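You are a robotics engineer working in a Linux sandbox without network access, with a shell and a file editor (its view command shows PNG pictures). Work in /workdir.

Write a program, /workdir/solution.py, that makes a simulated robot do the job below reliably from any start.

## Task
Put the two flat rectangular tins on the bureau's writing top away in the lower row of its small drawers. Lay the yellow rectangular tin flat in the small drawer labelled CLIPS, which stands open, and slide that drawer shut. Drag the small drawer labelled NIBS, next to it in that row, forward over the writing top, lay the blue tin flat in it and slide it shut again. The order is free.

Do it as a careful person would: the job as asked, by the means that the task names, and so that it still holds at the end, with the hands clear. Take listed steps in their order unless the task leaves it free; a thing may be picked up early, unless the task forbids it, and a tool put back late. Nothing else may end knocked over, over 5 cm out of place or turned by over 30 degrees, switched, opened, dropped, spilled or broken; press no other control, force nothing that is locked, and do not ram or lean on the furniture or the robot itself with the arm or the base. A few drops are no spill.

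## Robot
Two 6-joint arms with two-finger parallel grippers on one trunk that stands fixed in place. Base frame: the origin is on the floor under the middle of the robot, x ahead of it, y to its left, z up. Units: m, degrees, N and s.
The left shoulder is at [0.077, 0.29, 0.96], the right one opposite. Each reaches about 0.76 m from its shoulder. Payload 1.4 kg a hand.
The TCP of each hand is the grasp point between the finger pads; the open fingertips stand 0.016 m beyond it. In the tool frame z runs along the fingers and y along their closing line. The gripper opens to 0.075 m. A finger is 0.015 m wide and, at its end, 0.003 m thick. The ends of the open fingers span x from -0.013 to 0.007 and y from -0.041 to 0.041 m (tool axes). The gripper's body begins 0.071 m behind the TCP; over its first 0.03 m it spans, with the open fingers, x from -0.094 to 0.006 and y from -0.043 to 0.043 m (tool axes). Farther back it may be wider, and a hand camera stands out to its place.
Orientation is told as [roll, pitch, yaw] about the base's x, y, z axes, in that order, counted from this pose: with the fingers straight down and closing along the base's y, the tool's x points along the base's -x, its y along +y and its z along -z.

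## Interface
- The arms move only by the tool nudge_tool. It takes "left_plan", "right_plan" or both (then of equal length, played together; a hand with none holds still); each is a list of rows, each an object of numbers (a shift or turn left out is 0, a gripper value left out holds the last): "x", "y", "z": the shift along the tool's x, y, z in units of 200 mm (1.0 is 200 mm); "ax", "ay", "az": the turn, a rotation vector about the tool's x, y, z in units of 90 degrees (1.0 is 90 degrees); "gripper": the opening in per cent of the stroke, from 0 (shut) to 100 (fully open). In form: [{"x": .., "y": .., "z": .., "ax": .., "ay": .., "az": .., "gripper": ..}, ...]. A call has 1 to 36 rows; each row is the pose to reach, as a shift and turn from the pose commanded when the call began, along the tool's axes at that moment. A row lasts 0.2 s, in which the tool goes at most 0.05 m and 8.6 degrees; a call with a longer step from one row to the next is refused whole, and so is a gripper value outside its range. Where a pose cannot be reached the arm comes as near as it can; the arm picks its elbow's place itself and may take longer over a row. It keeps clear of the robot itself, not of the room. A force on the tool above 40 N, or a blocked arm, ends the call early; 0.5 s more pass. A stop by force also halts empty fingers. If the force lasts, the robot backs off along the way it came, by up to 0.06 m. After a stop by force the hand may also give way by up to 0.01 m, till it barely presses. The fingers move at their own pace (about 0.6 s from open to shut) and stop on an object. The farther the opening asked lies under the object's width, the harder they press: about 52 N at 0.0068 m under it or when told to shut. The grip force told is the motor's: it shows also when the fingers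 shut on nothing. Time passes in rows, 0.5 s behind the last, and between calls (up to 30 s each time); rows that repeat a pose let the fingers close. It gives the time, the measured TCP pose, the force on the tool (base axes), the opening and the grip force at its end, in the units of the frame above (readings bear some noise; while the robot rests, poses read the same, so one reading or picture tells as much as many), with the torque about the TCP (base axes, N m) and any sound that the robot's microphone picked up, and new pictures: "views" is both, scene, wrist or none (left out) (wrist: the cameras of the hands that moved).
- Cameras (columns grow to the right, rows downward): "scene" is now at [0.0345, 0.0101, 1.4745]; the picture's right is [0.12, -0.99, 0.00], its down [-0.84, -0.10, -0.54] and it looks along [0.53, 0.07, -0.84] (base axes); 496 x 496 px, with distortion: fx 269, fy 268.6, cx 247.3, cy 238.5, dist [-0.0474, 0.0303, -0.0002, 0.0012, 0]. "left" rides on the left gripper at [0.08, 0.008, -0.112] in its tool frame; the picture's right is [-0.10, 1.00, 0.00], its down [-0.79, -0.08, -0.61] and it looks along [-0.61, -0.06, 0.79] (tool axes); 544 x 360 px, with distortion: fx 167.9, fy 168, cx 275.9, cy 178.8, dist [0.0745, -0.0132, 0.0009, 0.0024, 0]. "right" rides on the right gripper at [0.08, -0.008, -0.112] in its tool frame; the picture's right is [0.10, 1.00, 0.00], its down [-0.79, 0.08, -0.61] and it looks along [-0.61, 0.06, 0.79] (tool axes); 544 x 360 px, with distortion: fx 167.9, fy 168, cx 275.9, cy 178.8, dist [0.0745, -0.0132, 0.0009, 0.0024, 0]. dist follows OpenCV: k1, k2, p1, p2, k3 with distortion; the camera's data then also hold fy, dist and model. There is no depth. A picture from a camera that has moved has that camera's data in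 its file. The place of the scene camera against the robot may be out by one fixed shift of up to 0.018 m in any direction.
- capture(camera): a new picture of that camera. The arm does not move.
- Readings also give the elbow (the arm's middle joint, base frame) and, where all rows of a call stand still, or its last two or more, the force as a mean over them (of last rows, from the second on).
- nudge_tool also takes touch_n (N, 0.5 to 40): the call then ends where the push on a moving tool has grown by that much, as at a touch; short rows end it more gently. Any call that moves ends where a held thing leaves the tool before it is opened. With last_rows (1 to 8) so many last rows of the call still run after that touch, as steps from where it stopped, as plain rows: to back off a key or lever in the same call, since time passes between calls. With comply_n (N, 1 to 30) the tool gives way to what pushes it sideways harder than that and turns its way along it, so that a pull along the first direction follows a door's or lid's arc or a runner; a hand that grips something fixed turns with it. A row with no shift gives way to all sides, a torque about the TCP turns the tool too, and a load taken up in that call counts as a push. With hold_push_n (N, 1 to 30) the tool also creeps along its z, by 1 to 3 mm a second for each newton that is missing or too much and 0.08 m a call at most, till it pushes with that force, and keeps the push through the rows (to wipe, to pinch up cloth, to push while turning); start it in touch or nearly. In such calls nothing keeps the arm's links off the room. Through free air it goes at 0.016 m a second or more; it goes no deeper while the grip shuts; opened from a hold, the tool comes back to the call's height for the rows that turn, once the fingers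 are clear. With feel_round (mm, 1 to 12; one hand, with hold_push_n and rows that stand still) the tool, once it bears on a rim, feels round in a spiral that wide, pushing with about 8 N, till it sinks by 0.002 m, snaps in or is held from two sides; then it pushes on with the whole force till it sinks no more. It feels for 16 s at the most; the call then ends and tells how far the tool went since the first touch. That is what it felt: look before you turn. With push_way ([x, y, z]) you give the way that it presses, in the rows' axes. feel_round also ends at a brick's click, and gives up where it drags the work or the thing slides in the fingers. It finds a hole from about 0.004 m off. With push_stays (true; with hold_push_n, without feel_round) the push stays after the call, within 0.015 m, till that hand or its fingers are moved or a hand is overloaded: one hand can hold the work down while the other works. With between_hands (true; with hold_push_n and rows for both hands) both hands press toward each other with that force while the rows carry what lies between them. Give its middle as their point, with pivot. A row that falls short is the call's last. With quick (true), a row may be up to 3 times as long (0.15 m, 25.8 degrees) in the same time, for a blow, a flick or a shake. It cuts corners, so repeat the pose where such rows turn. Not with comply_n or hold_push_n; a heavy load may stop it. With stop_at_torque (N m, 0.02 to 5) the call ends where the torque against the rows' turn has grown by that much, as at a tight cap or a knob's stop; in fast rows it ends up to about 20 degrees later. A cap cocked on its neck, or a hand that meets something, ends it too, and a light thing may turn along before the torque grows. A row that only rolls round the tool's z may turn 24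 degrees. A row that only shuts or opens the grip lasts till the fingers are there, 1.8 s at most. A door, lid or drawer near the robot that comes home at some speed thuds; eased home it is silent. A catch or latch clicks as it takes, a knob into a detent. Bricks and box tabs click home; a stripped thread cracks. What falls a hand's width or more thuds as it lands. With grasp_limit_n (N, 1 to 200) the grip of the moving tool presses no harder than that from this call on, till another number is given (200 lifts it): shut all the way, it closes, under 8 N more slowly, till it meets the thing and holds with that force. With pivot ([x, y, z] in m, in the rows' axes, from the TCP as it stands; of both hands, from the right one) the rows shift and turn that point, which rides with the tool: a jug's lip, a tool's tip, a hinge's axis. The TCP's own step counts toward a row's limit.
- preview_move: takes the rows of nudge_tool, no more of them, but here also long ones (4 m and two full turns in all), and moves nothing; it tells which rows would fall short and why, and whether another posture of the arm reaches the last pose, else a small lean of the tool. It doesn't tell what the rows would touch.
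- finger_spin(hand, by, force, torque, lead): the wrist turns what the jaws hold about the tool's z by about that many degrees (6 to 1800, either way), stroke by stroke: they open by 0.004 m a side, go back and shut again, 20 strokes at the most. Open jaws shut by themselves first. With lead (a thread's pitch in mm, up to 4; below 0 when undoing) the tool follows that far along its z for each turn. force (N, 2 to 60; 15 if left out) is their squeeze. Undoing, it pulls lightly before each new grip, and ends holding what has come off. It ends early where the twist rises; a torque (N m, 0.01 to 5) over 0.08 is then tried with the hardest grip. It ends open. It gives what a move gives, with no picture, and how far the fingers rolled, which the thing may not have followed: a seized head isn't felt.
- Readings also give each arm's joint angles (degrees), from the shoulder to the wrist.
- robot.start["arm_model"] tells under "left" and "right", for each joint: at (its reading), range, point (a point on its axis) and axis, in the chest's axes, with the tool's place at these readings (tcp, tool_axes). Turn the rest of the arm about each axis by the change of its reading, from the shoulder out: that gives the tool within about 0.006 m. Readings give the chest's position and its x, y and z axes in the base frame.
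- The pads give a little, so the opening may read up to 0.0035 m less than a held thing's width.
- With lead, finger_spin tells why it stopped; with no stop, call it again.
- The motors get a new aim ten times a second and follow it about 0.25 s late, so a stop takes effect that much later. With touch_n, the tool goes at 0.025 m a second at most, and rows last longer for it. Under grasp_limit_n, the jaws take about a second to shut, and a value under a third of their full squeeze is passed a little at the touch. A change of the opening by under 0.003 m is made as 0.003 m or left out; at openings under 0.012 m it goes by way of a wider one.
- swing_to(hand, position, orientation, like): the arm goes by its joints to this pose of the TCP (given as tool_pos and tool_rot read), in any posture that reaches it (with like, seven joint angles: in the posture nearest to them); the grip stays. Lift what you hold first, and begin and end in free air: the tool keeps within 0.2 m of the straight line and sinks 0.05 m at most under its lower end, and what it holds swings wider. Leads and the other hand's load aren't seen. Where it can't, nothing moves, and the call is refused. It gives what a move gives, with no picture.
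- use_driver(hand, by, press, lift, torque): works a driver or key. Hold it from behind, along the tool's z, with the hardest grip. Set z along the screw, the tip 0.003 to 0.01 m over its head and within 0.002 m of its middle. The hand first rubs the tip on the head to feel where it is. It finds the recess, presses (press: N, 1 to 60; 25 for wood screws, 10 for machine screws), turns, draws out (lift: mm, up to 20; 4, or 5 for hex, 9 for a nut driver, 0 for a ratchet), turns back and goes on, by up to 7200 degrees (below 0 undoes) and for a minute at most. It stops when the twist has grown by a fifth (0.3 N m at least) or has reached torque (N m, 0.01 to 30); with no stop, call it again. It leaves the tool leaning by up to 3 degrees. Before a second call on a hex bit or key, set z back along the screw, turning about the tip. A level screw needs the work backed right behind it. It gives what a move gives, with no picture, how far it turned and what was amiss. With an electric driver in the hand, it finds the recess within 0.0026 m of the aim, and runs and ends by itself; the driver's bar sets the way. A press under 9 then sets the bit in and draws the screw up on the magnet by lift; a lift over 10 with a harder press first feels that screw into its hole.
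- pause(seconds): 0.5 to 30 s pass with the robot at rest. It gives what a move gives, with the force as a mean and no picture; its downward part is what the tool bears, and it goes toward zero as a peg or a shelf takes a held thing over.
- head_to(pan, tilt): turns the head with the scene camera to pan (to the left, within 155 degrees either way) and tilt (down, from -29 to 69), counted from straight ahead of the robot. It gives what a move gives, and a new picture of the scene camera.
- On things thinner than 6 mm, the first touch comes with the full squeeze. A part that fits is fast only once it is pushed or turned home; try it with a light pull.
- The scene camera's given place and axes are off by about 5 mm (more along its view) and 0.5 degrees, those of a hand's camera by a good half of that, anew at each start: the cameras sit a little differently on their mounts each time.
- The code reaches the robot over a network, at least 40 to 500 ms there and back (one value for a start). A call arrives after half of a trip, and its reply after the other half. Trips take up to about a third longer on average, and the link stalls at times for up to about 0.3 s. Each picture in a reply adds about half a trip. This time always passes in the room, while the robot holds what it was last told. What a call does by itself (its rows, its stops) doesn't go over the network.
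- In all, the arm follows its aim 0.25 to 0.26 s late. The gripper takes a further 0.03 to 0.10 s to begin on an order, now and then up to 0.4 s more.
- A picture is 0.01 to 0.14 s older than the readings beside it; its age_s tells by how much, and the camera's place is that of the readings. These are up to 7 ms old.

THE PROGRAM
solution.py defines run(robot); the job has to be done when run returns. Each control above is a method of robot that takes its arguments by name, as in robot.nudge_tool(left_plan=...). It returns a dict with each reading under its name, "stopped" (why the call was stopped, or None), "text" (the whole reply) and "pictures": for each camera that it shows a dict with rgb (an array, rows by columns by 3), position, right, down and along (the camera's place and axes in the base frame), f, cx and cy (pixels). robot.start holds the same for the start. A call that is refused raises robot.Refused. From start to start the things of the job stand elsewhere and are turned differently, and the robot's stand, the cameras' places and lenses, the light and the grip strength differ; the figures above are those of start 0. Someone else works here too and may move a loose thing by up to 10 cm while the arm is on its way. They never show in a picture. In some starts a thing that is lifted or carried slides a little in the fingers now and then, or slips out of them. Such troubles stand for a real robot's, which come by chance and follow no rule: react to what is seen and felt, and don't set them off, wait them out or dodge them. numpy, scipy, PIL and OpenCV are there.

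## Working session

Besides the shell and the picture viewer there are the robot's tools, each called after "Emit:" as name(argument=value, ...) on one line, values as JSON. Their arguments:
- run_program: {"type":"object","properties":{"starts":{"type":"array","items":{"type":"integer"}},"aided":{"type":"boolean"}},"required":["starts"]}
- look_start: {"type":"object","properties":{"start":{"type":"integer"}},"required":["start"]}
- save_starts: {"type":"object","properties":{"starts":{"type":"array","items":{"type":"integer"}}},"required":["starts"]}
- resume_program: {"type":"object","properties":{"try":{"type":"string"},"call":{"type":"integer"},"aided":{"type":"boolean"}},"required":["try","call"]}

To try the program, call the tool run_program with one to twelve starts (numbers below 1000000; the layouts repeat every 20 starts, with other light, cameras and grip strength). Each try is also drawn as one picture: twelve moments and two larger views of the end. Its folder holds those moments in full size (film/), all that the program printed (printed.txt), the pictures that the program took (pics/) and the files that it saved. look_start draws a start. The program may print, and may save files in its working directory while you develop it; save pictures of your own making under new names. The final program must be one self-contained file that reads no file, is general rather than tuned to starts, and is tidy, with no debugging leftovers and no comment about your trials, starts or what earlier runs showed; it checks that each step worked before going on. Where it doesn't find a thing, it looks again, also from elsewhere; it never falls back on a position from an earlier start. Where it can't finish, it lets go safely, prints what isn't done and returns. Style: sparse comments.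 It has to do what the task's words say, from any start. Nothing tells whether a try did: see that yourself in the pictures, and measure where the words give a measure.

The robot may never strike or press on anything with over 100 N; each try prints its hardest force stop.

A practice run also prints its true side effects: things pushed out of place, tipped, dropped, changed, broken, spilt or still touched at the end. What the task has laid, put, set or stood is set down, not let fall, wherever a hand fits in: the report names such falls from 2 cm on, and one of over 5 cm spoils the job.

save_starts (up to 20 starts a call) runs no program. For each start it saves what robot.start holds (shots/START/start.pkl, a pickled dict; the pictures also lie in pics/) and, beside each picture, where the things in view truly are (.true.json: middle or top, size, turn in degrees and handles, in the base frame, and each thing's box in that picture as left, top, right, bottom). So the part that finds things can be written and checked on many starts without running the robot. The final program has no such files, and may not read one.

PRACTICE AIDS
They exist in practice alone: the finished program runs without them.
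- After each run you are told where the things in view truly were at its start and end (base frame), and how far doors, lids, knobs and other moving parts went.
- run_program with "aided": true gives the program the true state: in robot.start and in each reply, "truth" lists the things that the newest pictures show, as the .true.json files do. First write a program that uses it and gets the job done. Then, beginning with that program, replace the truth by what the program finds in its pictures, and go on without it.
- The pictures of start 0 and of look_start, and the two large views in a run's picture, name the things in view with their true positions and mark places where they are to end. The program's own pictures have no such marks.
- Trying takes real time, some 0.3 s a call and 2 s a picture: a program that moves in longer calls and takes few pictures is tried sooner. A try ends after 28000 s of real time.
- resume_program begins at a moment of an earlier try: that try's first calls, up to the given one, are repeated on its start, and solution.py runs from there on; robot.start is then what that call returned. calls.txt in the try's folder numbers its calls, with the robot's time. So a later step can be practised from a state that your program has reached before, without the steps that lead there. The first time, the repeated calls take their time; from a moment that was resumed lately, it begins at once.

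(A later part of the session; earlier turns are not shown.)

```bash
cd /workdir/dev; cat p5_job.py
```

```text
from p4_plan import *  # BUILD-DROP


# ---------------------------------------------------------------- the job

class Job:
    def __init__(self, robot):
        self.robot = robot
        self.arms = [Arm(robot, "left"), Arm(robot, "right")]
        self.desk = Desk()
        self.active = None
        self.loose = list(DRAWER_OF)
        self.left_open = list(COLUMN)
        self.taken = None
        self.missed = None
        self.sinks = {}
        self.looks = 0

    # ------------------------------------------------------------ moving and looking

    def find_bureau(self):
        for arm in self.arms:
            arm.follow([PARKED])
        pan = self.robot.start["head pan, tilt"][0]
        nearer = self.arms[0 if pan > 0 else 1]
        for count, swing in enumerate((0, 0, 0, -40, 40, -80, 80, -130, 130)):
            if count == 1:
                nearer.follow([PARKED + (60, 0, 0, 0, 0, 0)])
            reply = self.robot.head_to(pan=float(np.clip(pan + swing, -150, 150)), tilt=35.0 if count == 2 else 48.0)
            bureau, labels = find_bureau(View(reply["pictures"]["scene"]))
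            trace("bureau", bureau[:2, 3] * 1000, round(heading(bureau), 1), labels)  # BUILD-DROP
            if labels >= 4:
                for arm in self.arms:
                    arm.bureau = bureau
                self.active = nearer if count else None
                return
        raise Failure("the bureau was not found")

    def move(self, arm, q, gap=None, without=None, step=0.025):
        """Takes an arm through free air to a joint pose, with the other one parked."""
        if self.active not in (None, arm):
            self.move(self.active, PARKED, FULL_GAP)
        self.active = arm
        later = gap is not None and gap > arm.gap + 0.002 and clearance(arm, arm.q, self.desk, gap) < 0.008
        width, margin = arm.gap if later else max(gap or 0, arm.gap), 0.02 if arm.located else 0.04
        for count in range(4):
            goal = lookout(arm, self.desk, TOP_PROBES[0], UP, 0.05, count) if count else q
            path = route(arm, self.desk, goal, width, arm.held, without, margin)
            if path is not None and count:
                trace("  detour")  # BUILD-DROP
                self.check(arm, arm.follow(path, step))
                path = route(arm, self.desk, q, width, arm.held, without, margin)
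            if path is not None:
                self.check(arm, arm.follow(path, step, None if later else gap))
                if later:
                    arm.grip(gap)
                return
        raise Setback("no free way for the %s arm" % arm.name)

    def reach(self, arm, T, step=0.01, within=0.0025):
        """Takes the tool straight to a pose nearby."""
        self.check(arm, arm.follow([arm.joints(T)], step))
        self.check(arm, arm.settle(arm.joints(T), within))

    def check(self, arm, stopped):
        if arm.held is not None:
            if stopped:
                arm.grip(0)
            if abs(arm.gap - arm.width) > 0.007:
                arm.held = None
                raise Setback("the tin slipped out of the fingers")
        if stopped:
            raise Setback(stopped)

    def look(self, arm):
        """Takes a picture and brings the hand's pose, the drawers and a carried tin up to date."""
        view, desk = arm.picture(), self.desk
        if arm.held is not None:
            self.see_held(arm, view, self.taken[0])
        if arm.correct(view, desk.labels(), desk.screens()):
            for name in COLUMN:
                slid = drawer_opening(view, arm.tool() @ arm.mount, name, desk.screens(name))
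                if slid is not None:
                    trace("  " + name, round(slid * 1000, 1))  # BUILD-DROP
                    desk.slid[name] = float(np.clip(slid, 0, TRAVEL))
                    desk.unsure.discard(name)
        trace("look", arm, desk)  # BUILD-DROP
        return view

    def see_held(self, arm, view, colour):
        """Notes where a carried tin is if it has plainly slid in the fingers."""
        tip = pose((0, 0, 0.01), np.eye(3))

        def held(p):
            return nudged(tip, p) @ inverse(tip) @ arm.held

        camera, screens = arm.tool() @ arm.mount, self.desk.screens()
        image, fits = tint(view, camera, colour), []
        for spread in ((0.0005, 0.0005, 0.0005, 0.5), (0.005, 0.001, 0.005, 15)):
            fits.append(fit_tin(view, image, camera, lambda p: arm.tool() @ held(p), np.array(spread), screens))
        (_, seen, stayed, _), (p, _, slid, _) = fits
        trace("  held", p * (1000, 1000, 1000, 1), round(seen, 2), round(stayed, 2), round(slid, 2))  # BUILD-DROP
        if seen > 0.6 and slid > max(stayed + 0.2, 0.75):
            arm.held = held(p)
        blank_out(view, [apply(inverse(arm.mount) @ arm.held, TIN_POINTS)], 5)

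    def spot(self, arm, view, colour):
        region = (*TOP_X, *TOP_Y, TOP)
        tin = find_tin(view, arm.tool() @ arm.mount, colour, region, self.desk.screens(), self.desk.tins.get(colour))
        trace("  spot", colour, None if tin is None else (tin[:2, 3] * 1000, round(heading(tin), 1)))  # BUILD-DROP
        if tin is not None:
            self.desk.tins[colour] = tin
        return tin

    def look_round(self, probes, normal, tries, only=None):
        """Yields pictures of the probes from one place after another."""
        middle = probes.mean(0)
        arms = sorted(self.arms, key=lambda arm: arm.distance(middle) - 0.08 * (arm is self.active))
        arms = [only] if only else [arm for arm in arms if arm is arms[0] or arm.distance(middle) < 0.72]
        for count in range(tries):
            arm = arms[count // 2 % len(arms)]
            self.looks += 1
            margin = 0.03 if arm.located else 0.06
            self.move(arm, lookout(arm, self.desk, probes, normal, margin, self.looks * (count > 0)), FULL_GAP)
            arm.resync()
            view = self.look(arm)
            if arm.located:
                yield arm, view

    def survey(self, colour):
        """Looks for a tin on the writing top."""
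        self.desk.tins.pop(colour, None)
        for probes, tries in zip(TOP_PROBES, (2, 4)):
            for arm, view in self.look_round(probes, UP, tries):
                for other in self.loose:
                    self.spot(arm, view, other)
                if colour in self.desk.tins:
                    return True
        return False

    def ready(self, arm):
        """Lets an arm find its true pose before it works near anything."""
        if not arm.located and not any(self.look_round(TOP_PROBES[0], UP, 4, arm)):
            raise Failure("the %s hand does not see the drawers" % arm.name)

    def measure(self, name):
        """How far a drawer stands out."""
        y, z = grid(COLUMN[name] + np.linspace(-0.045, 0.045, 5), LABEL_Z[0] + np.array([-0.01, 0.01]))
        views = self.look_round(np.c_[0 * y - self.desk.slid[name] - 0.003, y, z], np.array([-1.0, 0, 0]), 5)
        while name in self.desk.unsure:
            if next(views, None) is None:
                raise Failure("the label of the %s drawer is not seen" % name)
        return self.desk.slid[name]

    def in_drawer(self, colour):
        name = DRAWER_OF[colour]
        if self.measure(name) < 0.06:
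            return False
        x, y = grid(np.linspace(-0.07, -0.01, 5), COLUMN[name] + np.linspace(-0.035, 0.035, 5))
        region = (-0.095, 0.03, COLUMN[name] - 0.062, COLUMN[name] + 0.062, FLOOR)
        for arm, view in self.look_round(np.c_[x, y, 0 * x + FLOOR + 0.014], UP, 4):
            tin = find_tin(view, arm.tool() @ arm.mount, colour, region, self.desk.screens())
            trace("  inside", None if tin is None else tin[:3, 3] * 1000)  # BUILD-DROP
            if tin is not None:
                return True
        return False

    # ------------------------------------------------------------ choosing grasps

    def sink(self, arm, name, side, tilt, along):
        """How far the middle of a tin held that way has still to sink when its end meets the drawer's floor."""
        key = arm.name, name, side % 2, tilt, round(along, 4)
        if arm.distance((-0.05, COLUMN[name], FLOOR)) > 0.74:
            return np.inf
        if key not in self.sinks:
            bare = self.desk.changed(**{name: TRAVEL})
            bare.tins = {}
            sink = laying(arm, bare, name, inverse(grasp(side, tilt, along)), grip_width(side))[1]
            self.sinks[key] = sink if sink < MOST_SINK else np.inf
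        return self.sinks[key]

    def best_grasp(self, colour):
        """The least sink, with its arm and grasp, for a tin where it lies now."""
        name = DRAWER_OF[colour]
        desk, options = self.desk.changed(**{name: TRAVEL}), [(np.inf, None, None)]
        for arm in self.arms:
            found = grasps(arm, desk, colour, desk.tins[colour])
            for side in range(4):
                own = sorted((-along, tilt) for s, tilt, along, _ in found if s == side and 10 <= tilt <= 40)
                own = [(side, tilt, -along) for along, tilt in own if along == own[0][0]]
                for grip in {own[0], own[len(own) // 2], own[-1]} if own else ():
                    options.append((self.sink(arm, name, *grip) + 0.003 * (side % 2), arm, grip))
        return min(options, key=lambda option: option[0])

    def best_place(self, colour, keep_free):
        """The least sink after setting the tin down elsewhere, with the arm, grasp and place for that."""
        name = DRAWER_OF[colour]
        desk, tin = self.desk.changed(**{name: TRAVEL}), self.desk.tins[colour]
        x, y, yaw = grid(np.arange(-0.245, -0.16, 0.015), np.arange(-0.11, 0.2, 0.025), np.arange(-180, 180, 15.0))
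        places = pose(np.c_[x, y, 0 * x + TOP + TIN_HALF[2]], turn(2, yaw))
        corners = apply(places, TIN_POINTS)
        free = box_distance(corners, desk.obstacles(colour)).min(1) > 0.025
        free &= box_distance(corners, keep_free).min(1) > 0.015
        places = places[free & (corners[..., 0].min(1) > TOP_X[0] + 0.012) & (corners[..., 1].max(1) < TOP_Y[1] - 0.025)]
        value = np.full(len(places), np.inf)
        for arm in self.arms:
            for tilt in (10.0, 15.0, 20.0, 25.0, 30.0):
                sink = self.sink(arm, name, 0, tilt, FAR_END[0])
                for side in (0, 2):
                    better = np.flatnonzero(value > sink)
                    T = places[better] @ grasp(side, tilt, FAR_END[0])
                    # The place has to do also if the tin ends up a little off.
                    easy = joint_room(arm.joints(T)) > 14
                    value[better[easy][grasp_room(arm, desk, colour, T[easy], side) > 0.012]] = sink
        places, value = places[value < 1], value[value < 1]
        options = [(np.inf, np.inf, None, None, None)]
        for arm in self.arms if len(places) else ():
            found = grasps(arm, self.desk, colour, tin)
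            for side in range(4):
                own = sorted((0.0001 * tilt + 0.15 * abs(along + 0.005) - 0.5 * min(room, 0.012), tilt, along)
                             for s, tilt, along, room in found if s == side)
                for cost, tilt, along in own[:1] + own[4::8]:
                    fits = grasp_room(arm, self.desk, colour, places @ grasp(side, tilt, along), side) > 0.008
                    cost += 0.004 * (side % 2) + 0.002 * (arm is not self.active)
                    total = np.where(fits, value + cost + 0.01 * travel(tin, places), np.inf)
                    best = np.argmin(total)
                    if fits[best]:
                        options.append((total[best], value[best], arm, (side, tilt, along), places[best]))
        return min(options, key=lambda option: option[0])[1:]

    def best_hold(self, name, hold, inmost, desk):
        """The arm and the parameters for pulling or pushing a drawer."""
        arms = [arm for arm in self.arms if arm.distance((-0.02 - inmost, COLUMN[name], KNOB_Z)) < 0.77]
        options = [(*handling(arm, desk, name, hold, inmost), arm) for arm in arms]
        trace("hold", [(o[0], round(o[1] * 1000, 1), o[3].name) for o in options])  # BUILD-DROP
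        options = [option for option in options if option[1] > 0.0005]
        if not options:
            raise Failure("the %s drawer is out of reach" % name)
        p, _, _, arm = max(options, key=lambda option: option[2] + 0.002 * (option[3] is self.active))
        return arm, p

    # ------------------------------------------------------------ tins

    def pick(self, arm, colour, grip):
        self.ready(arm)
        planned, gap = self.desk.tins[colour], open_width(grip[0])
        self.move(arm, arm.joints(backed(planned @ grasp(*grip), HOVER)), gap, colour)
        try:
            planned = self.aim(arm, colour, planned, 0.02, True)
            self.reach(arm, backed(planned @ grasp(*grip), 0.018), within=0.004)
            planned = self.aim(arm, colour, planned, 0.012)
            self.reach(arm, planned @ grasp(*grip))
            planned = self.aim(arm, colour, planned, 0.012)
            self.check(arm, arm.settle(arm.joints(planned @ grasp(*grip)), 0.005))
            arm.grip(0)
            arm.width = grip_width(grip[0]) - 0.001
            trace("  gripped", arm.gap)  # BUILD-DROP
            if abs(arm.gap - arm.width) > 0.004:
                raise Setback("the fingers did not close on the tin")
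        except Setback:
            arm.grip(gap)
            arm.follow([arm.joints(backed(arm.tool(), 0.025))], 0.012)
            raise
        held = inverse(arm.tool()) @ planned
        arm.held = inverse(grasp(*grip))
        arm.held[[0, 2], 3] = held[[0, 2], 3]
        self.taken = colour, grip, planned
        del self.desk.tins[colour]
        self.check(arm, arm.follow([arm.joints(backed(arm.tool(), 0.022))], 0.01))
        self.look(arm)

    def aim(self, arm, colour, planned, leeway, first=False):
        """The pose of the tin that is about to be taken, after another look at it."""
        tin = self.spot(arm, self.look(arm), colour)
        if tin is None:
            # A tin that has been found again where it was missed before is just hard to see from here.
            if first and (self.missed is None or np.linalg.norm((self.missed - planned)[:3, 3]) > 0.008):
                self.missed = self.desk.tins.pop(colour)
                raise Setback("the tin is not seen where it lay")
            return planned
        turned = (heading(tin) - heading(planned) + 90) % 180 - 90
        if np.linalg.norm((tin - planned)[:3, 3]) > leeway or abs(turned) > 14:
            raise Setback("the tin lies elsewhere now")
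        return pose(tin[:3, 3], turn(2, heading(planned) + turned / 2))

    def set_down(self, arm, place):
        colour, grip, _ = self.taken
        T = place @ grasp(*grip)
        self.move(arm, arm.joints(backed(T, 0.022)), step=0.02)
        self.look(arm)
        up = (T @ arm.held)[:3, 2]
        lean = np.clip(np.degrees(np.arctan2(np.cross(up, UP) @ T[:3, 1], up[2])), -15, 15)
        T = nudged(T, np.array([0, 0, 0, -lean]))
        lowest = apply(T, np.vstack([apply(arm.held, TIN_POINTS), finger_points(arm.width)]))[:, 2].min()
        T = shifted(T, (TOP - 0.001 - lowest) * UP)
        self.reach(arm, T, 0.008, 0.006)
        self.desk.tins[colour] = place
        arm.held = None
        arm.grip(open_width(grip[0]))
        self.check(arm, arm.follow([arm.joints(backed(T, HOVER))], 0.012))
        self.spot(arm, self.look(arm), colour)

    def lay(self, arm, name):
        """Lowers the carried tin into a drawer and lets go of it there."""
        planned = None
        for _ in range(5):
            if planned is not arm.held:
                planned = arm.held
                goal, sink = laying(arm, self.desk, name, planned, arm.width)
                trace("laying", goal[:3, 3] * 1000, round(sink * 1000, 1))  # BUILD-DROP
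                if sink > MOST_SINK + 0.004:
                    break
                above, middle = way_in(arm, self.desk, goal, planned, arm.width)
                self.move(arm, arm.joints(above), step=0.02)
                self.look(arm)
                continue
            try:
                self.check(arm, arm.settle(arm.joints(above), 0.004))
                self.reach(arm, middle, 0.008, 0.004)
                self.look(arm)
                self.check(arm, arm.settle(arm.joints(middle), 0.003))
                self.check(arm, arm.follow([arm.joints(goal)], 0.008))
                if (arm.tool() - goal)[2, 3] > 0.003:
                    self.check(arm, arm.settle(arm.joints(goal), 0.003, 1))
                miss = (arm.tool() - goal)[:3, 3]
                trace("release", miss * 1000, (arm.tool() @ arm.held)[:3, 3] * 1000)  # BUILD-DROP
                if miss[2] < 0.012 and np.linalg.norm(miss[:2]) < 0.012:
                    arm.held = None
                    arm.grip(arm.gap + RELEASE)
                    return
            finally:
                arm.follow(arm.joints(np.stack([middle, above]))[int(arm.tool()[2, 3] > middle[2, 3]):], 0.012)
            self.check(arm, None)
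            self.look(arm)
        raise Setback("the tin cannot be brought down in the drawer")

    # ------------------------------------------------------------ drawers

    def slide(self, arm, name, poses, start, end, gripping=False):
        """Moves a drawer with the tool, in stages that make up for the arm's give, and eases it to the end."""
        self.desk.unsure.add(name)
        last = end + np.clip(start - end, -0.016, 0.016)
        stages = np.linspace(start, last, 1 + int(np.ceil(abs(last - start) / 0.026)))[1:]
        try:
            for count, slid in enumerate([*stages, end]):
                stopped = arm.follow([arm.joints(poses(slid))], 0.002 if slid == end else 0.008, keep=count > 0)
                if gripping and arm.gap < 0.007:
                    raise Setback("the knob slipped out of the fingers")
                self.check(arm, stopped)
        finally:
            slid = float(np.clip(poses(0)[0, 3] - arm.tool()[0, 3], 0, TRAVEL))
            self.desk.slid[name] = slid if gripping else min(slid, self.desk.slid[name])
            arm.relax()

    def pull(self, arm, name, p):
        self.ready(arm)
        T = on_knob(name, self.desk.slid[name], p)
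        self.move(arm, arm.joints(shifted(T, -0.04 * T[:3, 2])), KNOB_GAP)
        try:
            for back in (0.02, 0):
                self.look(arm)
                T = on_knob(name, self.desk.slid[name], p)
                self.reach(arm, shifted(T, -back * T[:3, 2]), 0.008, 0.004 if back else 0.0025)
            arm.grip(0, 45)
            trace("  knob", arm.gap)  # BUILD-DROP
            if not 0.007 < arm.gap < 0.026:
                raise Setback("the fingers did not close on the knob")
            self.slide(arm, name, lambda slid: on_knob(name, slid, p), self.desk.slid[name], TRAVEL + 0.004, True)
        finally:
            arm.grip(KNOB_GAP, 45)
            arm.follow([arm.joints(shifted(arm.tool(), -0.035 * arm.tool()[:3, 2]))], 0.012)
        self.look(arm)

    def push(self, name, end):
        arm, p = self.best_hold(name, on_front, max(end, 0), self.desk)
        self.ready(arm)
        self.move(arm, arm.joints(on_front(name, self.desk.slid[name] + 0.022, p)), 0.0)
        self.look(arm)
        try:
            self.slide(arm, name, lambda slid: on_front(name, slid, p), self.desk.slid[name] + 0.022, end)
        finally:
            arm.follow([arm.joints(on_front(name, self.desk.slid[name] + 0.035, p))], 0.012)
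        self.look(arm)

    def shut(self, name):
        for count in range(5):
            with suppress(Setback):
                if self.measure(name) < 0.002:
                    self.left_open.remove(name)
                    return
                if count < 4:
                    self.push(name, -0.003 - 0.002 * count)
        raise Failure("the %s drawer does not shut" % name)

    # ------------------------------------------------------------ the whole

    def put_away(self, colour):
        """Gets a tin into its drawer step by step, starting afresh after each setback."""
        name, moves, pulls, laid = DRAWER_OF[colour], 0, 0, False
        self.desk.tins.pop(colour, None)
        for _ in range(20):
            try:
                self.put_back()
                if laid and self.in_drawer(colour):
                    return
                if colour not in self.desk.tins and not self.survey(colour):
                    if self.in_drawer(colour):
                        return
                    raise Failure("the %s tin is not seen" % colour)
                laid, slid = False, self.measure(name)
                is_open, keep_free = slid > TRAVEL - (0.004 if pulls < 2 else 0.01), []
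                if not is_open:
                    bare = self.desk.changed()
                    del bare.tins[colour]
                    puller, hold = self.best_hold(name, on_knob, slid, bare)
                    keep_free = sweep(name, hold)
                blocks = box_distance(apply(self.desk.tins[colour], TIN_POINTS), keep_free).min() < 0.005
                sink, arm, grip = self.best_grasp(colour)
                trace("direct", colour, round(sink * 1000, 1), arm and arm.name, grip, blocks)  # BUILD-DROP
                if blocks or sink > (0.018 if moves < 2 else MOST_SINK):
                    better, mover, first_grip, place = self.best_place(colour, keep_free)
                    trace("staged", round(better * 1000, 1), mover and mover.name, first_grip, place is not None and (place[:2, 3] * 1000, round(heading(place))))  # BUILD-DROP
                    if better < (np.inf if blocks else sink - 0.003):
                        self.pick(mover, colour, first_grip)
                        self.set_down(mover, place)
                        moves += 1
                        continue
                if arm is None or sink == np.inf:
                    if slid < 0.05:
                        raise Failure("the %s tin cannot be taken where it lies" % colour)
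                    # The open drawer keeps the hand from the tin.
                    self.push(name, 0.04)
                elif not is_open:
                    pulls += 1
                    self.pull(puller, name, hold)
                else:
                    self.pick(arm, colour, grip)
                    self.lay(arm, name)
                    laid = True
            except Setback as setback:  # BUILD-DROP
                trace("SETBACK", setback)  # BUILD-DROP
            except Setback:
                continue
        raise Failure("the %s tin went wrong too often" % colour)

    def put_back(self):
        if self.active is not None and self.active.held is not None:
            self.set_down(self.active, self.taken[2])

    def attempt(self, step, *arguments):
        try:
            step(*arguments)
        except (Failure, self.robot.Refused) as failure:
            trace("FAILURE", failure)  # BUILD-DROP
            print("Trouble:", failure)
            return False
        return True

    def withdraw(self):
        """Frees the hand that has worked last and takes it away from the bureau."""
        arm = self.active
        if arm is None:
            return
        if not any(self.attempt(self.put_back) for _ in range(2)) and arm.held is not None:
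            tin = apply(arm.tool() @ arm.held, TIN_POINTS)
            arm.follow([arm.joints(shifted(arm.tool(), (TOP - tin[:, 2].min()) * UP))], 0.008)
            arm.held = None
            arm.grip(arm.gap + RELEASE)
        any(self.attempt(self.move, arm, PARKED, FULL_GAP) for _ in range(3))

    def run(self):
        if self.attempt(self.find_bureau):
            # What fails at first may work once the other tin is out of the way.
            for colour in 2 * list(DRAWER_OF):
                if colour in self.loose and self.attempt(self.put_away, colour):
                    self.loose.remove(colour)
                    self.desk.tins.pop(colour, None)
                if colour not in self.loose and DRAWER_OF[colour] in self.left_open:
                    self.attempt(self.shut, DRAWER_OF[colour])
            self.withdraw()
        for colour, name in DRAWER_OF.items():
            if colour in self.loose:
                print("Not done: the %s tin is not seen lying in the %s drawer." % (colour, name))
            if name in self.left_open and (self.desk.slid[name] > 0.002 or name in self.desk.unsure):
                print("Not done: the %s drawer is not shut." % name)


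def run(robot):
    Job(robot).run()
```

```bash
cd /workdir; cat dev/tracing.py dev/rep.py dev/key.sh dev/tr.sh dev/build.py; ls runs; ls runs/015_start19 | head -80
```

```text
import numpy as np,time
ON=[False]; LOG=[]
def trace(kind,*a):
    if not ON[0]: return
    import p1_model as m
    np.set_printoptions(suppress=True,linewidth=220,precision=1)
    f=open('trace.txt','a')
    def P(*x): print(*x,file=f)
    if kind=='send':
        arm,r=a; arm.reply=r
        if r['stopped']: P('  STOP',r['stopped'][:150])
        t=[l for l in r['text'].split('\n') if 'sound' in l.lower() or 'heard' in l.lower() or 'fell short' in l]
        if t: P('  TEXT',t)
    elif kind=='follow':
        arm,q,way=a; r=arm.reply
        P('  %s t%.0f'%(arm.name[0],r['clock']),'at',arm.tool()[:3,3]*1000,'err',(arm.tool()-arm.tool(q))[:3,3]*1000,'q',arm.q.round(),'dq',arm.q-q,''.join('-0+'[int(w)+1] for w in way),'F',r[arm.name+'_contact_force'],'gap',arm.gap)
    elif kind=='correct':
        arm,e,n,seen=a; old=arm.errors; T=arm.tool(); arm.errors=e; T2=arm.tool(); arm.errors=old
        P('  fix %d/%d'%(n,seen),'moves tip by',(T2-T)[:3,3]*1000)
    elif kind=='capture':
        arm,r=a; arm.shot=r; arm.before=(arm.errors.copy(),arm.doubt.copy(),None if arm.held is None else arm.held.copy())
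    elif kind=='look':
        import pickle
        arm,desk=a; LOG.append(1); n=len(LOG)
        P('  look',n,'at',arm.tool()[:3,3]*1000)
        pickle.dump(dict(arm={k:v for k,v in arm.__dict__.items() if k not in('robot','lens','reply')},slid=dict(desk.slid),tins=dict(desk.tins)),open('look%02d.pkl'%n,'wb'))
    else: P(kind,*a)
    f.close()
import pickle,cv2,sys
from p5_job import *
np.set_printoptions(suppress=True,linewidth=200,precision=1)
def load(run,n,before=False):
    d=pickle.load(open(f'/workdir/runs/{run}/look{n:02d}.pkl','rb'))
    a=Arm.__new__(Arm); a.__dict__.update(d['arm']); k=Desk(); k.slid=d['slid']; k.tins=d['tins']
    if before: a.errors,a.doubt,a.held=a.before
    v=a.masked(a.shot['pictures'][a.name]); a.lens=v
    return a,k,v
def draw(v,sets,k=3,crop=None,img=None):
    o=np.ascontiguousarray(v.rgb.astype(np.uint8)[...,::-1]) if img is None else np.clip(img,0,255).astype(np.uint8)[...,None].repeat(3,2)
    o=cv2.resize(o,None,fx=k,fy=k,interpolation=cv2.INTER_CUBIC)
    for pts,col in sets:
        for u in v.pixels(pts.reshape(-1,3)): cv2.circle(o,tuple(((np.clip(u,-99,999)+.5)*k).astype(int)),1,col,-1)
    if crop: o=o[crop[2]*k:crop[3]*k,crop[0]*k:crop[1]*k]
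    return np.ascontiguousarray(o[::-1,::-1])
def overlay(run,n,k=2,crop=None):
    a,d,v=load(run,n); C=inverse(a.tool()@a.mount)
    S=[(apply(C,label_edges(list(d.slid.values()))[0]),(0,0,255))]
    for T in d.tins.values(): S.append((apply(C@T,TIN_POINTS),(0,255,0)))
    if a.held is not None: S.append((apply(inverse(a.mount)@a.held,TIN_POINTS),(255,0,255)))
    o=draw(v,S,k,crop); cv2.putText(o,f'{run} {n}',(4,16),0,.5,(0,255,255),1); return o
if __name__=='__main__':
    run=sys.argv[1]; k=int(sys.argv[2]); crop=None if k<3 else (150,400,60,260); ims=[overlay(run,int(n),k,crop) for n in sys.argv[3:]]
    c=3 if k==1 else 2
    while len(ims)%c: ims.append(ims[0]*0)
    cv2.imwrite('/tmp/m.png',np.vstack([np.hstack(ims[i:i+c]) for i in range(0,len(ims),c)]))
for r in "$@"; do echo "== $r"; sh /workdir/dev/tr.sh $r | grep "^direct\|^staged\|SETBACK\|FAILURE\|STOP\|TEXT\|^release\|inside\|^hold\|detour\|^laying\|knob" | cut -c1-170; done
cut -c1-220 /workdir/runs/$1/trace.txt | grep -v "found\|    fit" | sed 's/np.float64//g; s/array//g; s/ \+/ /g; s/ q \[[^]]*\] dq \[[^]]*\] [-+0]*//; s/ gap .*//; s/\[ /[/g; s/moves tip by //; s/000000000000[0-9]*//g'
import sys,re
final='final' in sys.argv
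out=[]
for f in ('p1_model','p2_see','p3_arm','p4_plan','p5_job'):
    for l in open(f'/workdir/dev/{f}.py'):
        if 'BUILD-DROP' in l:
            if final or l.startswith('from p'): continue
            if l.startswith('from tracing'):
                l=open('/workdir/dev/tracing.py').read().replace('ON=[False]','ON=[True]').replace('    import p1_model as m\n','')+'\n'
        out.append(l)
s=''.join(out)
s=re.sub(r'\n{4,}','\n\n\n',s)
open('/workdir/solution.py','w').write(s)
compile(s,'s','exec'); print(len(s.split('\n')),'lines')
002_start1
003_start0
004_start0
005_start0
006_start0
006_start1
006_start11
006_start12
006_start19
006_start8
007_start0
008_start0
009_start0
010_start0
011_start0
012_start0
013_start0
014_start0
015_start1
015_start12
015_start19
calls.txt
film
film.png
look01.pkl
look02.pkl
look03.pkl
look04.pkl
look05.pkl
look06.pkl
look07.pkl
look08.pkl
look09.pkl
look10.pkl
look11.pkl
look12.pkl
look13.pkl
look14.pkl
look15.pkl
look16.pkl
look17.pkl
look18.pkl
look19.pkl
look20.pkl
look21.pkl
look22.pkl
look23.pkl
look24.pkl
look25.pkl
look26.pkl
look27.pkl
look28.pkl
look29.pkl
look30.pkl
look31.pkl
look32.pkl
look33.pkl
look34.pkl
look35.pkl
look36.pkl
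look37.pkl
look38.pkl
look39.pkl
look40.pkl
look41.pkl
look42.pkl
look43.pkl
look44.pkl
look45.pkl
look46.pkl
look47.pkl
look48.pkl
look49.pkl
look50.pkl
look51.pkl
look52.pkl
look53.pkl
look54.pkl
look55.pkl
look56.pkl
look57.pkl
look58.pkl
look59.pkl
look60.pkl
look61.pkl
look62.pkl
look63.pkl
look64.pkl
look65.pkl
look66.pkl
look67.pkl
look68.pkl
look69.pkl
look70.pkl
look71.pkl
look72.pkl
look73.pkl
look74.pkl
look75.pkl
look76.pkl
pics
```

```bash
cd /workdir; sh dev/tr.sh 015_start19 2>/dev/null | head -5; sh dev/tr.sh runs/015_start19 2>/dev/null | wc -l
```

```text
 l t5 at [328.8 301.6 1028.6] err [0.1 1.6 1.8] F [0.7, -0.6, 1.9]
 r t8 at [327.5 -299. 1028.8] err [-1.2 1. 2. ] F [-0.9, -1.3, 1.8]
bureau [186.1 -513.8] -11.8 0
 r t15 at [193.6 -63.4 1028.5] err [-0.7 3.9 1.7] F [1.1, -0.4, 0.4]
bureau [526.3 -450.6] -89.9 6
0
```

```bash
cd /workdir; sh dev/tr.sh 015_start19 | grep -n "hold\|FAILURE\|SETBACK\|CLIPS\|release" | head -70
```

```text
8: CLIPS 112.2
14:hold [(([-0. , 0. , 7.5, 15.6, 25.8]), 17.4, 'right')]
17: CLIPS 112.4
34: CLIPS 44.6
36:hold [(([27.9, 7.4, -3.2]), 6.6, 'right')]
41: CLIPS 44.6
46: CLIPS 45.6
52: CLIPS 45.6
59: CLIPS 44.3
70:hold [(([27.7, 7.4, -3.1]), 6.7, 'right')]
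95: CLIPS 108.2
126:release [0.4 0.5 2.6] [-47.3 156. 822.6]
130: CLIPS 108.9
133:hold [(([-0.2, 0. , 14.8, 23.3, -70.5]), 16.1, 'right')]
145: CLIPS 4.1
148:hold [(([-0.1, 0. , 12.8, 21.4, -58. ]), 17.6, 'right')]
165: CLIPS 4.4
168:hold [(([-0.1, 0. , 15.9, 23.6, -59.9]), 16.3, 'right')]
188: CLIPS 3.8
191:hold [(([-0.1, 0. , 13.2, 21.5, -61.7]), 16.6, 'right')]
220:FAILURE the label of the CLIPS drawer is not seen
225:hold [(([-2.9, 4.3, -3.3]), 6.6, 'right')]
229: CLIPS 2.3
233: CLIPS 2.5
275: CLIPS 3.2
284:release [0.8 0.3 0.6] [-41.6 3.5 803.6]
288: CLIPS 3.3
292:hold [(([0. , 0. , 7.4, 13.4, -74.4]), 15.8, 'right')]
313: CLIPS 2.2
316:hold [(([-0.1, -0.1, 9.9, 26.1, -89.9]), 14.5, 'right')]
319: CLIPS 3.0
325: CLIPS 3.8
327:hold [(([0. , 0. , 24.5, 23.8, 78. ]), 16.1, 'right')]
345: CLIPS 3.5
348:hold [(([0. , 0.1, 31.2, 27.4, 91.4]), 13.0, 'right')]
370: CLIPS 3.9
373:hold [(([-0.1, -0. , 1.5, 23.2, -40.6]), 15.3, 'right')]
396: CLIPS 2.7
398:FAILURE the CLIPS drawer does not shut
```

```bash
cd /workdir; sh dev/tr.sh 015_start19 | sed -n '126,222p;288,326p' | cut -c1-140
```

```text
release [0.4 0.5 2.6] [-47.3 156. 822.6]
 r t164 at [-53.5 137.4 924. ] err [1.2 1.1 -3.8] F [5.9, 0.5, -1.3]
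 r t168 at [-106. 53.3 1001.2] err [-0.3 0.3 -1.6] F [5.1, 0.7, 1.2]
 fix 55/72 [5.2 0.4 -4.1]
 CLIPS 108.9
 look 22 at [-100.8 53.6 997. ]
 inside [-33.2 161. 801. ]
hold [(([-0.2, 0. , 14.8, 23.3, -70.5]), 16.1, 'right')]
 r t173 at [-148.9 93.1 841.3] err [-1.2 1.2 4.7] F [-5.7, -2.7, 2.0]
 fix 39/47 [-1.8 1.3 5.9]
 look 23 at [-150.8 94.4 847.3]
 r t176 at [-125.8 91.7 834.4] err [-1.6 -0.2 -2.3] F [6.1, 2.5, -2.2]
 r t178 at [-112.8 93.5 834.8] err [-12.2 1.6 -1.9] F [6.0, 5.4, -2.4]
 r t181 at [-78.1 93.2 835.7] err [-1.1 1.3 -1. ] F [-2.7, 3.7, -0.4]
 r t183 at [-53.4 93.2 835.9] err [0. 1.3 -0.7] F [6.5, 3.9, -2.4]
 r t186 at [-30.4 92.9 836.2] err [-0.6 1. -0.5] F [6.6, 5.2, -1.3]
 r t189 at [-14.7 92.3 836.7] err [-0.9 0.4 0. ] F [5.3, 3.8, -2.3]
 r t193 at [-52.9 92.3 838.8] err [-1.1 0.4 2.1] F [-6.7, -2.1, 2.3]
 fix 42/47 [-0.8 0.8 -0. ]
 CLIPS 4.1
 NIBS 0.2
 look 24 at [-53.7 93.1 838.7]
hold [(([-0.1, 0. , 12.8, 21.4, -58. ]), 17.6, 'right')]
 r t196 at [-42.6 93.7 842.9] err [-0.4 0.2 -0.1] F [-2.8, 0.5, -1.5]
 fix 47/53 [-2.8 0.5 -0.9]
 NIBS 0.2
 look 25 at [-45.4 94.2 842. ]
 r t198 at [-27.3 92.6 838.7] err [-0.2 -0.9 -4.3] F [3.0, 0.7, -1.7]
 r t202 at [-18.5 94.5 840.9] err [-7.4 1. -2.1] F [3.9, 2.8, -1.9]
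 r t206 at [-54.5 94.4 844.6] err [-1. 0.8 1.5] F [-7.4, -0.9, 2.3]
 fix 43/48 [2.3 -0.8 0.3]
 NIBS 0.4
 look 26 at [-52.2 93.6 844.9]
 r t212 at [-83.4 95. 897.4] err [-1.4 1.5 4.1] F [-5.0, -1.0, 0.2]
 fix 87/89 [-0.2 0. -1. ]
 NIBS 0.8
 look 27 at [-83.7 95. 896.4]
 r t215 at [-119. 112.7 959. ] err [-1.4 0. -4.8] F [2.4, -0.2, -1.6]
 fix 97/100 [0.7 -0.1 -1.7]
 CLIPS 4.4
 NIBS 0.6
 look 28 at [-118.4 112.7 957.3]
hold [(([-0.1, 0. , 15.9, 23.6, -59.9]), 16.3, 'right')]
 r t222 at [-42.2 91.1 837.2] err [0.7 -0.7 -3.2] F [6.3, 0.9, -1.8]
 fix 50/57 [-2.8 1.1 2.1]
 NIBS 0.7
 look 29 at [-45. 92.2 839.2]
 r t225 at [-26.2 90.6 837.3] err [-0.7 -1.2 -3.1] F [5.8, 0.6, -2.6]
 r t228 at [-18.3 93.4 838.4] err [-8.8 1.6 -2. ] F [4.7, 3.5, -1.8]
 r t232 at [-53.8 92.5 841.1] err [-0.5 0.7 0.7] F [-4.3, -1.5, 1.1]
 fix 45/50 [2.3 -0.4 0.8]
 NIBS 0.5
 look 30 at [-51.5 92.1 841.9]
 r t238 at [-82.1 92.3 888.1] err [-0.1 -1.2 -5.2] F [-0.7, 0.6, -0.6]
 fix 83/85 [-2.3 -0.1 -1.7]
 NIBS 0.5
 look 31 at [-84.4 92.2 886.4]
 r t241 at [-183.2 34.8 925.4] err [-0.4 -0.4 -2.6] F [2.9, 0.5, -1.3]
 fix 108/112 [1.4 0.3 0.2]
 look 32 at [-181.8 35.1 925.7]
 r t245 at [-128.7 122.3 961.5] err [-0.3 -0.4 1.6] F [-5.8, 0.1, -0.1]
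 fix 63/63 [-1.5 -0.7 -0.8]
 CLIPS 3.8
 NIBS -0.4
 look 33 at [-130.2 121.6 960.7]
hold [(([-0.1, 0. , 13.2, 21.5, -61.7]), 16.6, 'right')]
 r t250 at [-41.9 94.2 839.9] err [0.2 1.8 3. ] F [-4.7, -0.5, 2.4]
 fix 51/55 [-0.8 0.8 2. ]
 NIBS 0.2
 look 34 at [-42.7 94.9 842. ]
 r t252 at [-23.3 92.8 834.8] err [-0.1 0.4 -2.2] F [5.8, 0.9, -2.1]
 r t256 at [-18. 93.4 834. ] err [-10.8 1. -2.9] F [5.6, 3.0, -1.8]
 r t260 at [-53.9 94.1 838. ] err [-0.8 1.7 1.1] F [-5.3, -1.2, 1.6]
 fix 42/50 [2.5 -0.8 -0.3]
 NIBS 0.2
 look 35 at [-51.3 93.2 837.8]
 r t266 at [-83.1 94.6 890.1] err [-1.1 1.1 -3.2] F [5.4, 0.0, -0.3]
 fix 81/87 [0.1 0.1 -1.7]
 NIBS 0.9
 look 36 at [-83.1 94.7 888.4]
 r t269 at [-106.7 51.1 908.1] err [-1.3 1.2 -0.4] F [0.9, -0.5, -2.0]
 fix 114/118 [0.4 0.9 0.3]
 look 37 at [-106.3 52. 908.4]
 r t272 at [-121.4 113.7 957.6] err [0.3 -0.5 -2.7] F [3.3, 1.3, -1.5]
 fix 100/102 [-1.6 -0.4 -1.4]
 NIBS 0.4
 look 38 at [-123. 113.2 956.1]
 r t275 at [-106.8 130.5 931.4] err [1.1 0.2 2.1] F [-5.9, 0.6, 0.0]
 fix 72/74 [-1.3 -0.2 1.1]
 NIBS 0.5
 look 39 at [-108. 130.3 932.5]
 r t278 at [-126.2 69.5 922.5] err [-0.6 -0.6 -3.4] F [5.7, 0.6, -0.3]
 fix 113/119 [1.8 0.6 0.1]
 look 40 at [-124.3 70. 922.5]
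FAILURE the label of the CLIPS drawer is not seen
 r t282 at [-248.1 84. 973.7] err [-0.8 0.5 1.2] F [-6.2, -1.1, -2.6]
 fix 95/99 [1.1 0.1 0.6]
 CLIPS 3.3
 NIBS 111.3
 look 52 at [-203.4 -71.1 966.8]
 inside [-45.7 6.3 801. ]
hold [(([0. , 0. , 7.4, 13.4, -74.4]), 15.8, 'right')]
 r t367 at [-150.2 -0.6 845.2] err [-1. 1.1 1.6] F [-5.2, -2.9, 1.6]
 fix 57/65 [0.6 -0.1 -0.5]
 look 53 at [-149.6 -0.6 844.6]
 r t370 at [-125.1 -2.6 839.1] err [-0. -1. -4.4] F [4.9, 3.4, -1.2]
 r t372 at [-113.9 -0.9 839.7] err [-12.8 0.7 -3.8] F [4.7, 6.6, -2.4]
 r t375 at [-78.5 -0.6 840.9] err [-1.5 1.1 -2.7] F [4.5, 5.4, -3.5]
 r t377 at [-53.5 -1. 842.5] err [-0.5 0.6 -1. ] F [5.5, 5.1, -2.2]
 r t380 at [-29.2 -1.6 843.7] err [-0.3 0. 0.2] F [4.7, 5.1, -3.3]
 r t383 at [-12.6 -1.7 844.2] err [0.3 -0.1 0.7] F [6.7, 4.5, -3.1]
 r t388 at [-51.2 -0.4 845.1] err [-0.3 1.2 1.6] F [-5.5, -2.0, 1.8]
 fix 33/38 [-0.4 0.2 -0.5]
 look 54 at [-51.6 -0.2 844.6]
 r t393 at [-116.6 46.4 904.1] err [-0.9 -0.3 -2.4] F [4.5, -0.1, -0.9]
 fix 64/65 [-0.4 -0.1 -1.5]
 look 55 at [-117.6 46. 903. ]
 r t397 at [-141.5 10.9 925.7] err [-1.5 -0.1 -1.3] F [2.1, 0.7, -0.2]
 fix 72/74 [-0.3 -0.3 -0.7]
 look 56 at [-141.8 10.5 925. ]
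 r t401 at [-124.9 13.4 912.4] err [-0.6 -0.4 2.5] F [-6.0, -0.6, -1.3]
 fix 63/66 [-1.3 0.9 0.9]
 CLIPS 2.2
 NIBS 0.9
 look 57 at [-126.2 14.2 913.3]
hold [(([-0.1, -0.1, 9.9, 26.1, -89.9]), 14.5, 'right')]
 r t405 at [-42.8 92.4 817.4] err [-1.5 1. 1.9] F [0.5, 0.9, 2.3]
 fix 57/65 [3.4 -0.4 2.4]
 CLIPS 3.0
 look 58 at [-39.5 92. 819.8]
 r t408 at [-30. 90.8 817.8] err [0. -0.6 2.3] F [-1.4, 0.7, 2.5]
 r t411 at [-15.9 92.3 814.4] err [-1.8 0.9 -1.1] F [-0.9, 0.4, 1.0]
 r t415 at [-53.2 92.6 818.2] err [-1.2 1.2 2.7] F [-4.1, -0.8, 2.3]
 fix 33/38 [-0.7 0.1 -0.2]
 CLIPS 3.8
 look 59 at [-53.9 92.7 818. ]
```

View /workdir/runs/015_start19/film.png

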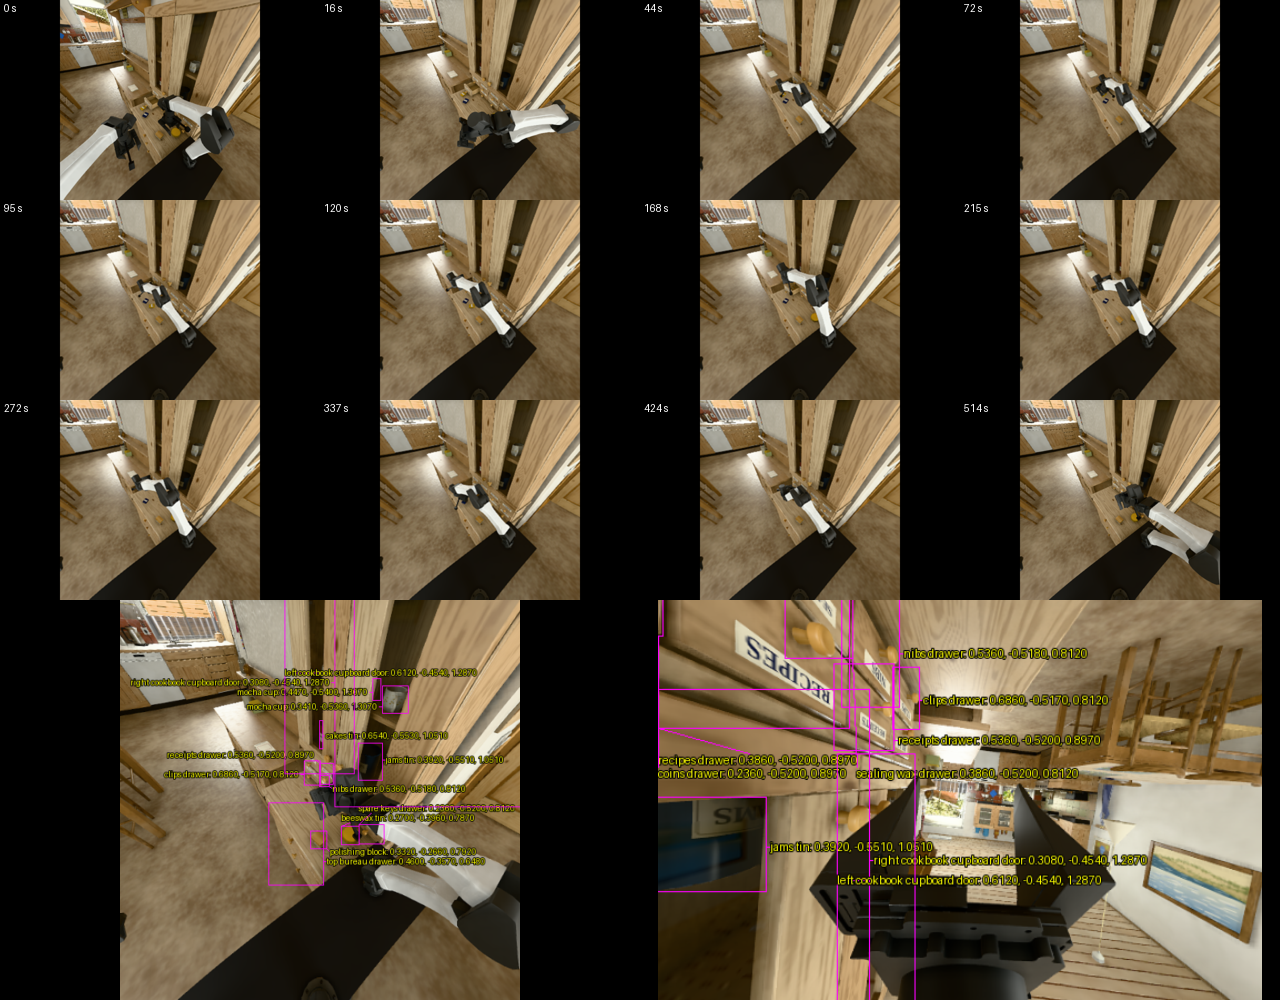

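```bash
cd /workdir; grep -n "look \|inside\|release\|fit \|found\|FAIL\|SETB" runs/015_start1/trace.txt | sed 's/np.float64//g; s/ \+/ /g' | awk '/release/{f=1} f' | head -90 | cut -c1-120
```

```text
53:release [-0.8 0.2 0.1] [-48.1 148.9 802.4]
59: look 8 at [-105.3 89.2 1044.4]
60: fit [-16.1 124.5] [100. 38. 1.]
61: fit [-15. 184.] [100. 46. 3.]
62: fit [-16.6 124.9] [100. 39. 1.]
63: fit [-17.1 123.2] [99. 42. 1.]
64: fit [-16.1 184.1] [99. 44. 3.]
65: found yellow [0.0, 0.0, 0.0, 0.0, 0.0]
66: inside None
71: look 9 at [-131.4 85.7 1011.7]
72: fit [-25.3 182.7] [97. 37. 0.]
73: fit [-12.1 159.6] [100. 34. 1.]
74: fit [-27.2 181.9] [97. 39. -0.]
75: fit [-11.4 167.7] [100. 34. 0.]
76: fit [-17.1 176.4] [100. 38. -0.]
77: found yellow [0.0, 0.0, 0.0, 0.0, 0.0]
78: inside None
82: look 10 at [ -82.6 143.1 1047.9]
83: fit [-11.5 167.3] [98. 40. 0.]
84: fit [-17.7 122.6] [99. 44. -0.]
85: fit [ -9.9 176.3] [100. 52. 2.]
86: fit [-11.2 166.8] [99. 40. 1.]
87: fit [-16.9 117. ] [98. 46. 0.]
88: found yellow [0.0, 0.0, 0.0, 0.0, 0.0]
89: inside None
93: look 11 at [-115.4 117.7 917.3]
94: fit [ -2.3 140.8] [100. 44. 0.]
95: fit [ -9.2 147.9] [100. 46. 1.]
96: fit [ -1.2 140.5] [100. 46. 0.]
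97: fit [ -2. 140.4] [99. 45. 0.]
98: found yellow [0.0, 0.0, 0.0, 0.0]
99: inside None
102: look 12 at [-211.1 -41.9 909.1]
103: fit [ -73. -265.1] [100. 50. -1.]
104: fit [ -74. -262.7] [100. 48. -1.]
105: fit [ -72.7 -264.4] [100. 50. -1.]
106: fit [ -73.2 -264. ] [100. 48. -1.]
107: fit [-188.8 266.4] [100. 46. 6.]
108: found yellow [0.0, 0.0, 0.0, 0.0, 0.0]
110: fit [-199.4 -16.9] [100. 76. 22.]
116: look 13 at [-198.6 57.3 1018.5]
117: fit [ -68.7 -263.2] [100. 51. -2.]
118: fit [ -68.2 -265.3] [100. 51. -1.]
119: fit [ 7.2 139.3] [86. 45. -7.]
120: fit [ 6.6 181.8] [94. 58. 0.]
121: fit [ 7.2 139.1] [84. 46. -7.]
122: found yellow [0.0, 0.0, 0.0, 0.0, 0.0]
124: fit [-199.3 -17.2] [100. 75. 19.]
129: look 14 at [-200. -10.2 920.1]
130: fit [ -69.4 -263.7] [100. 50. -2.]
131: fit [ -72. -263.8] [100. 51. -2.]
132: fit [ -72.3 -263. ] [100. 51. -2.]
133: fit [ -65.4 -274.1] [100. 50. -0.]
134: fit [ -70.3 -260.6] [100. 56. -2.]
135: found yellow [0.0, 0.0, 0.0, 0.0, 0.0]
137: fit [-199.1 -17.1] [100. 83. 24.]
142: look 15 at [-164.1 44.7 908.4]
143: fit [ -74.3 -260.4] [100. 51. -2.]
144: fit [ -71.5 -263. ] [100. 49. -2.]
145: fit [ -71.6 -260.6] [100. 54. -2.]
146: fit [ -61.4 -272.9] [100. 49. -1.]
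147: fit [ -71.3 -260.7] [100. 53. -2.]
148: found yellow [0.0, 0.0, 0.0, 0.0, 0.0]
150: fit [-198.9 -17.2] [96. 83. 25.]
155: look 16 at [-190.2 -108.9 884.8]
156: fit [ -75.1 -261.9] [100. 50. -1.]
157: fit [ -76.9 -261.7] [100. 50. -1.]
158: fit [ -74.7 -262.9] [100. 51. -1.]
159: fit [ -63.9 -271.2] [100. 50. -0.]
160: fit [-176.4 266.9] [100. 49. 7.]
161: found yellow [0.0, 0.0, 0.0, 0.0, 0.0]
163: fit [-198.9 -16. ] [100. 86. 26.]
167: look 17 at [-297.9 -19.2 1005.3]
168: fit [ -69.3 -265.2] [100. 49. -1.]
169: fit [ -67.1 -265.8] [100. 48. -1.]
170: fit [ -68.6 -264.5] [100. 49. -1.]
171: fit [ -71.2 -262.7] [100. 55. -1.]
172: fit [ -61.3 -268.4] [100. 49. -1.]
173: found yellow [0.0, 0.0, 0.0, 0.0, 0.0]
175: fit [-198.8 -17.2] [100. 74. 15.]
181: look 18 at [-105.7 89.3 1045.4]
182: fit [-15.7 125.1] [100. 41. 1.]
183: fit [-15.6 178.7] [100. 44. 3.]
184: fit [-17. 125.2] [100. 43. 1.]
185: fit [-15.3 181.9] [98. 45. 2.]
186: fit [-15.7 125.7] [100. 42. 1.]
187: found yellow [0.0, 0.0, 0.0, 0.0, 0.0]
188: inside None
192: look 19 at [-131.2 150.9 907.8]
193: fit [-10. 127.6] [100. 42. -0.]
```

```bash
cd /workdir/dev; sh tr.sh 015_start1 | sed -n '1,56p' | cut -c1-130;  python3 rep.py 015_start1 1 5 6 7 8 9 11
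```

```text
 l t4 at [328. 299.4 1029.2] err [-0.7 -0.6 2.4] F [1.6, -1.9, 3.5]
 r t8 at [328. -300.5 1029. ] err [-0.7 -0.5 2.2] F [0.7, -1.2, 2.4]
bureau [461.5 -616.1] -45.0 5
 r t14 at [-202.6 -41.1 956.7] err [-0.6 -0.2 -0.1] F [-2.5, 1.5, -1.4]
 fix 129/133 [-3.6 7.3 -2.2]
 look 1 at [-206.2 -33.7 954.5]
 spot yellow (([-254.6, 173.4]), (11.3))
 spot blue (([-199.4, -16.4]), (-30.6))
direct yellow 1.1 right (0, (40.0), (0.013)) False
 r t19 at [-278.8 168.3 834.3] err [0.8 -0.1 1.6] F [-0.3, -1.2, 2.4]
 fix 80/85 [2.8 -2. 1.2]
 look 2 at [-276.1 166.3 835.6]
 spot yellow (([-253.3, 176.1]), (12.5))
 r t22 at [-259.8 174.1 812.2] err [0.3 -0.5 1.4] F [-3.1, 0.7, 0.9]
 fix 70/73 [-0.3 0.9 -0.2]
 look 3 at [-260.2 175. 812. ]
 spot yellow (([-252.2, 175.6]), (11.1))
 r t25 at [-244. 177.1 794. ] err [0.3 -0.1 1.2] F [-3.0, 0.8, 1.5]
 fix 63/63 [-0. 0.1 -0.2]
 look 4 at [-244. 177.3 793.7]
 spot yellow (([-251.8, 175.5]), (10.8))
 gripped 0.0431
 r t29 at [-261.5 176.4 815.7] err [-1. 0.1 -0.9] F [2.8, -0.8, -1.4]
 held [-1.4 -0.6 1.9 -1. ] 0.89 0.84 0.85
 fix 82/82 [0.5 -1.1 -0.3]
 look 5 at [-261. 175.3 815.4]
laying [-37.3 148.7 815. ] 1.2
 r t34 at [-58.6 145.9 904.1] err [-1.1 -0.5 -0.5] F [-3.8, 1.2, -1.0]
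 held [-0.6 0.2 0.8 -1.5] 0.89 0.8 0.84
 fix 92/92 [-1.5 1.1 -1.9]
 NIBS 0.2
 look 6 at [-60.1 146.9 902.2]
 r t38 at [-49.1 145.1 864.4] err [-0.7 -1.7 0.6] F [0.4, 0.1, 1.8]
 held [0. 0. 0. 0.] 0.0 0.0 0.0
 fix 55/60 [0.3 -0.6 0.2]
 look 7 at [-48.8 144.6 864.6]
 r t41 at [-38.1 148.9 815.2] err [-0.8 0.2 0.1] F [-4.5, 1.4, 0.2]
release [-0.8 0.2 0.1] [-48.1 148.9 802.4]
 r t45 at [-57.7 147. 902.2] err [-0.2 0.6 -2.5] F [0.7, 0.7, -2.1]
 r t48 at [-105.5 88.3 1044.3] err [-0.3 -0.2 0.5] F [-5.2, 1.6, -2.9]
 fix 182/183 [0.2 0.9 0. ]
 CLIPS 111.9
 NIBS 0.1
 look 8 at [-105.3 89.2 1044.4]
 inside None
 r t54 at [-132.3 85.1 1010.8] err [0.5 -0.3 -0.1] F [4.5, -1.2, 2.0]
 fix 124/136 [0.9 0.5 0.9]
 CLIPS 112.0
 NIBS 0.2
 look 9 at [-131.4 85.7 1011.7]
 inside None
 r t58 at [-82.8 145.7 1049.4] err [-0.1 0.9 1.3] F [2.7, -1.9, 1.0]
 fix 140/145 [0.3 -2.6 -1.5]
 NIBS -0.2
 look 10 at [-82.6 143.1 1047.9]
 inside None
```

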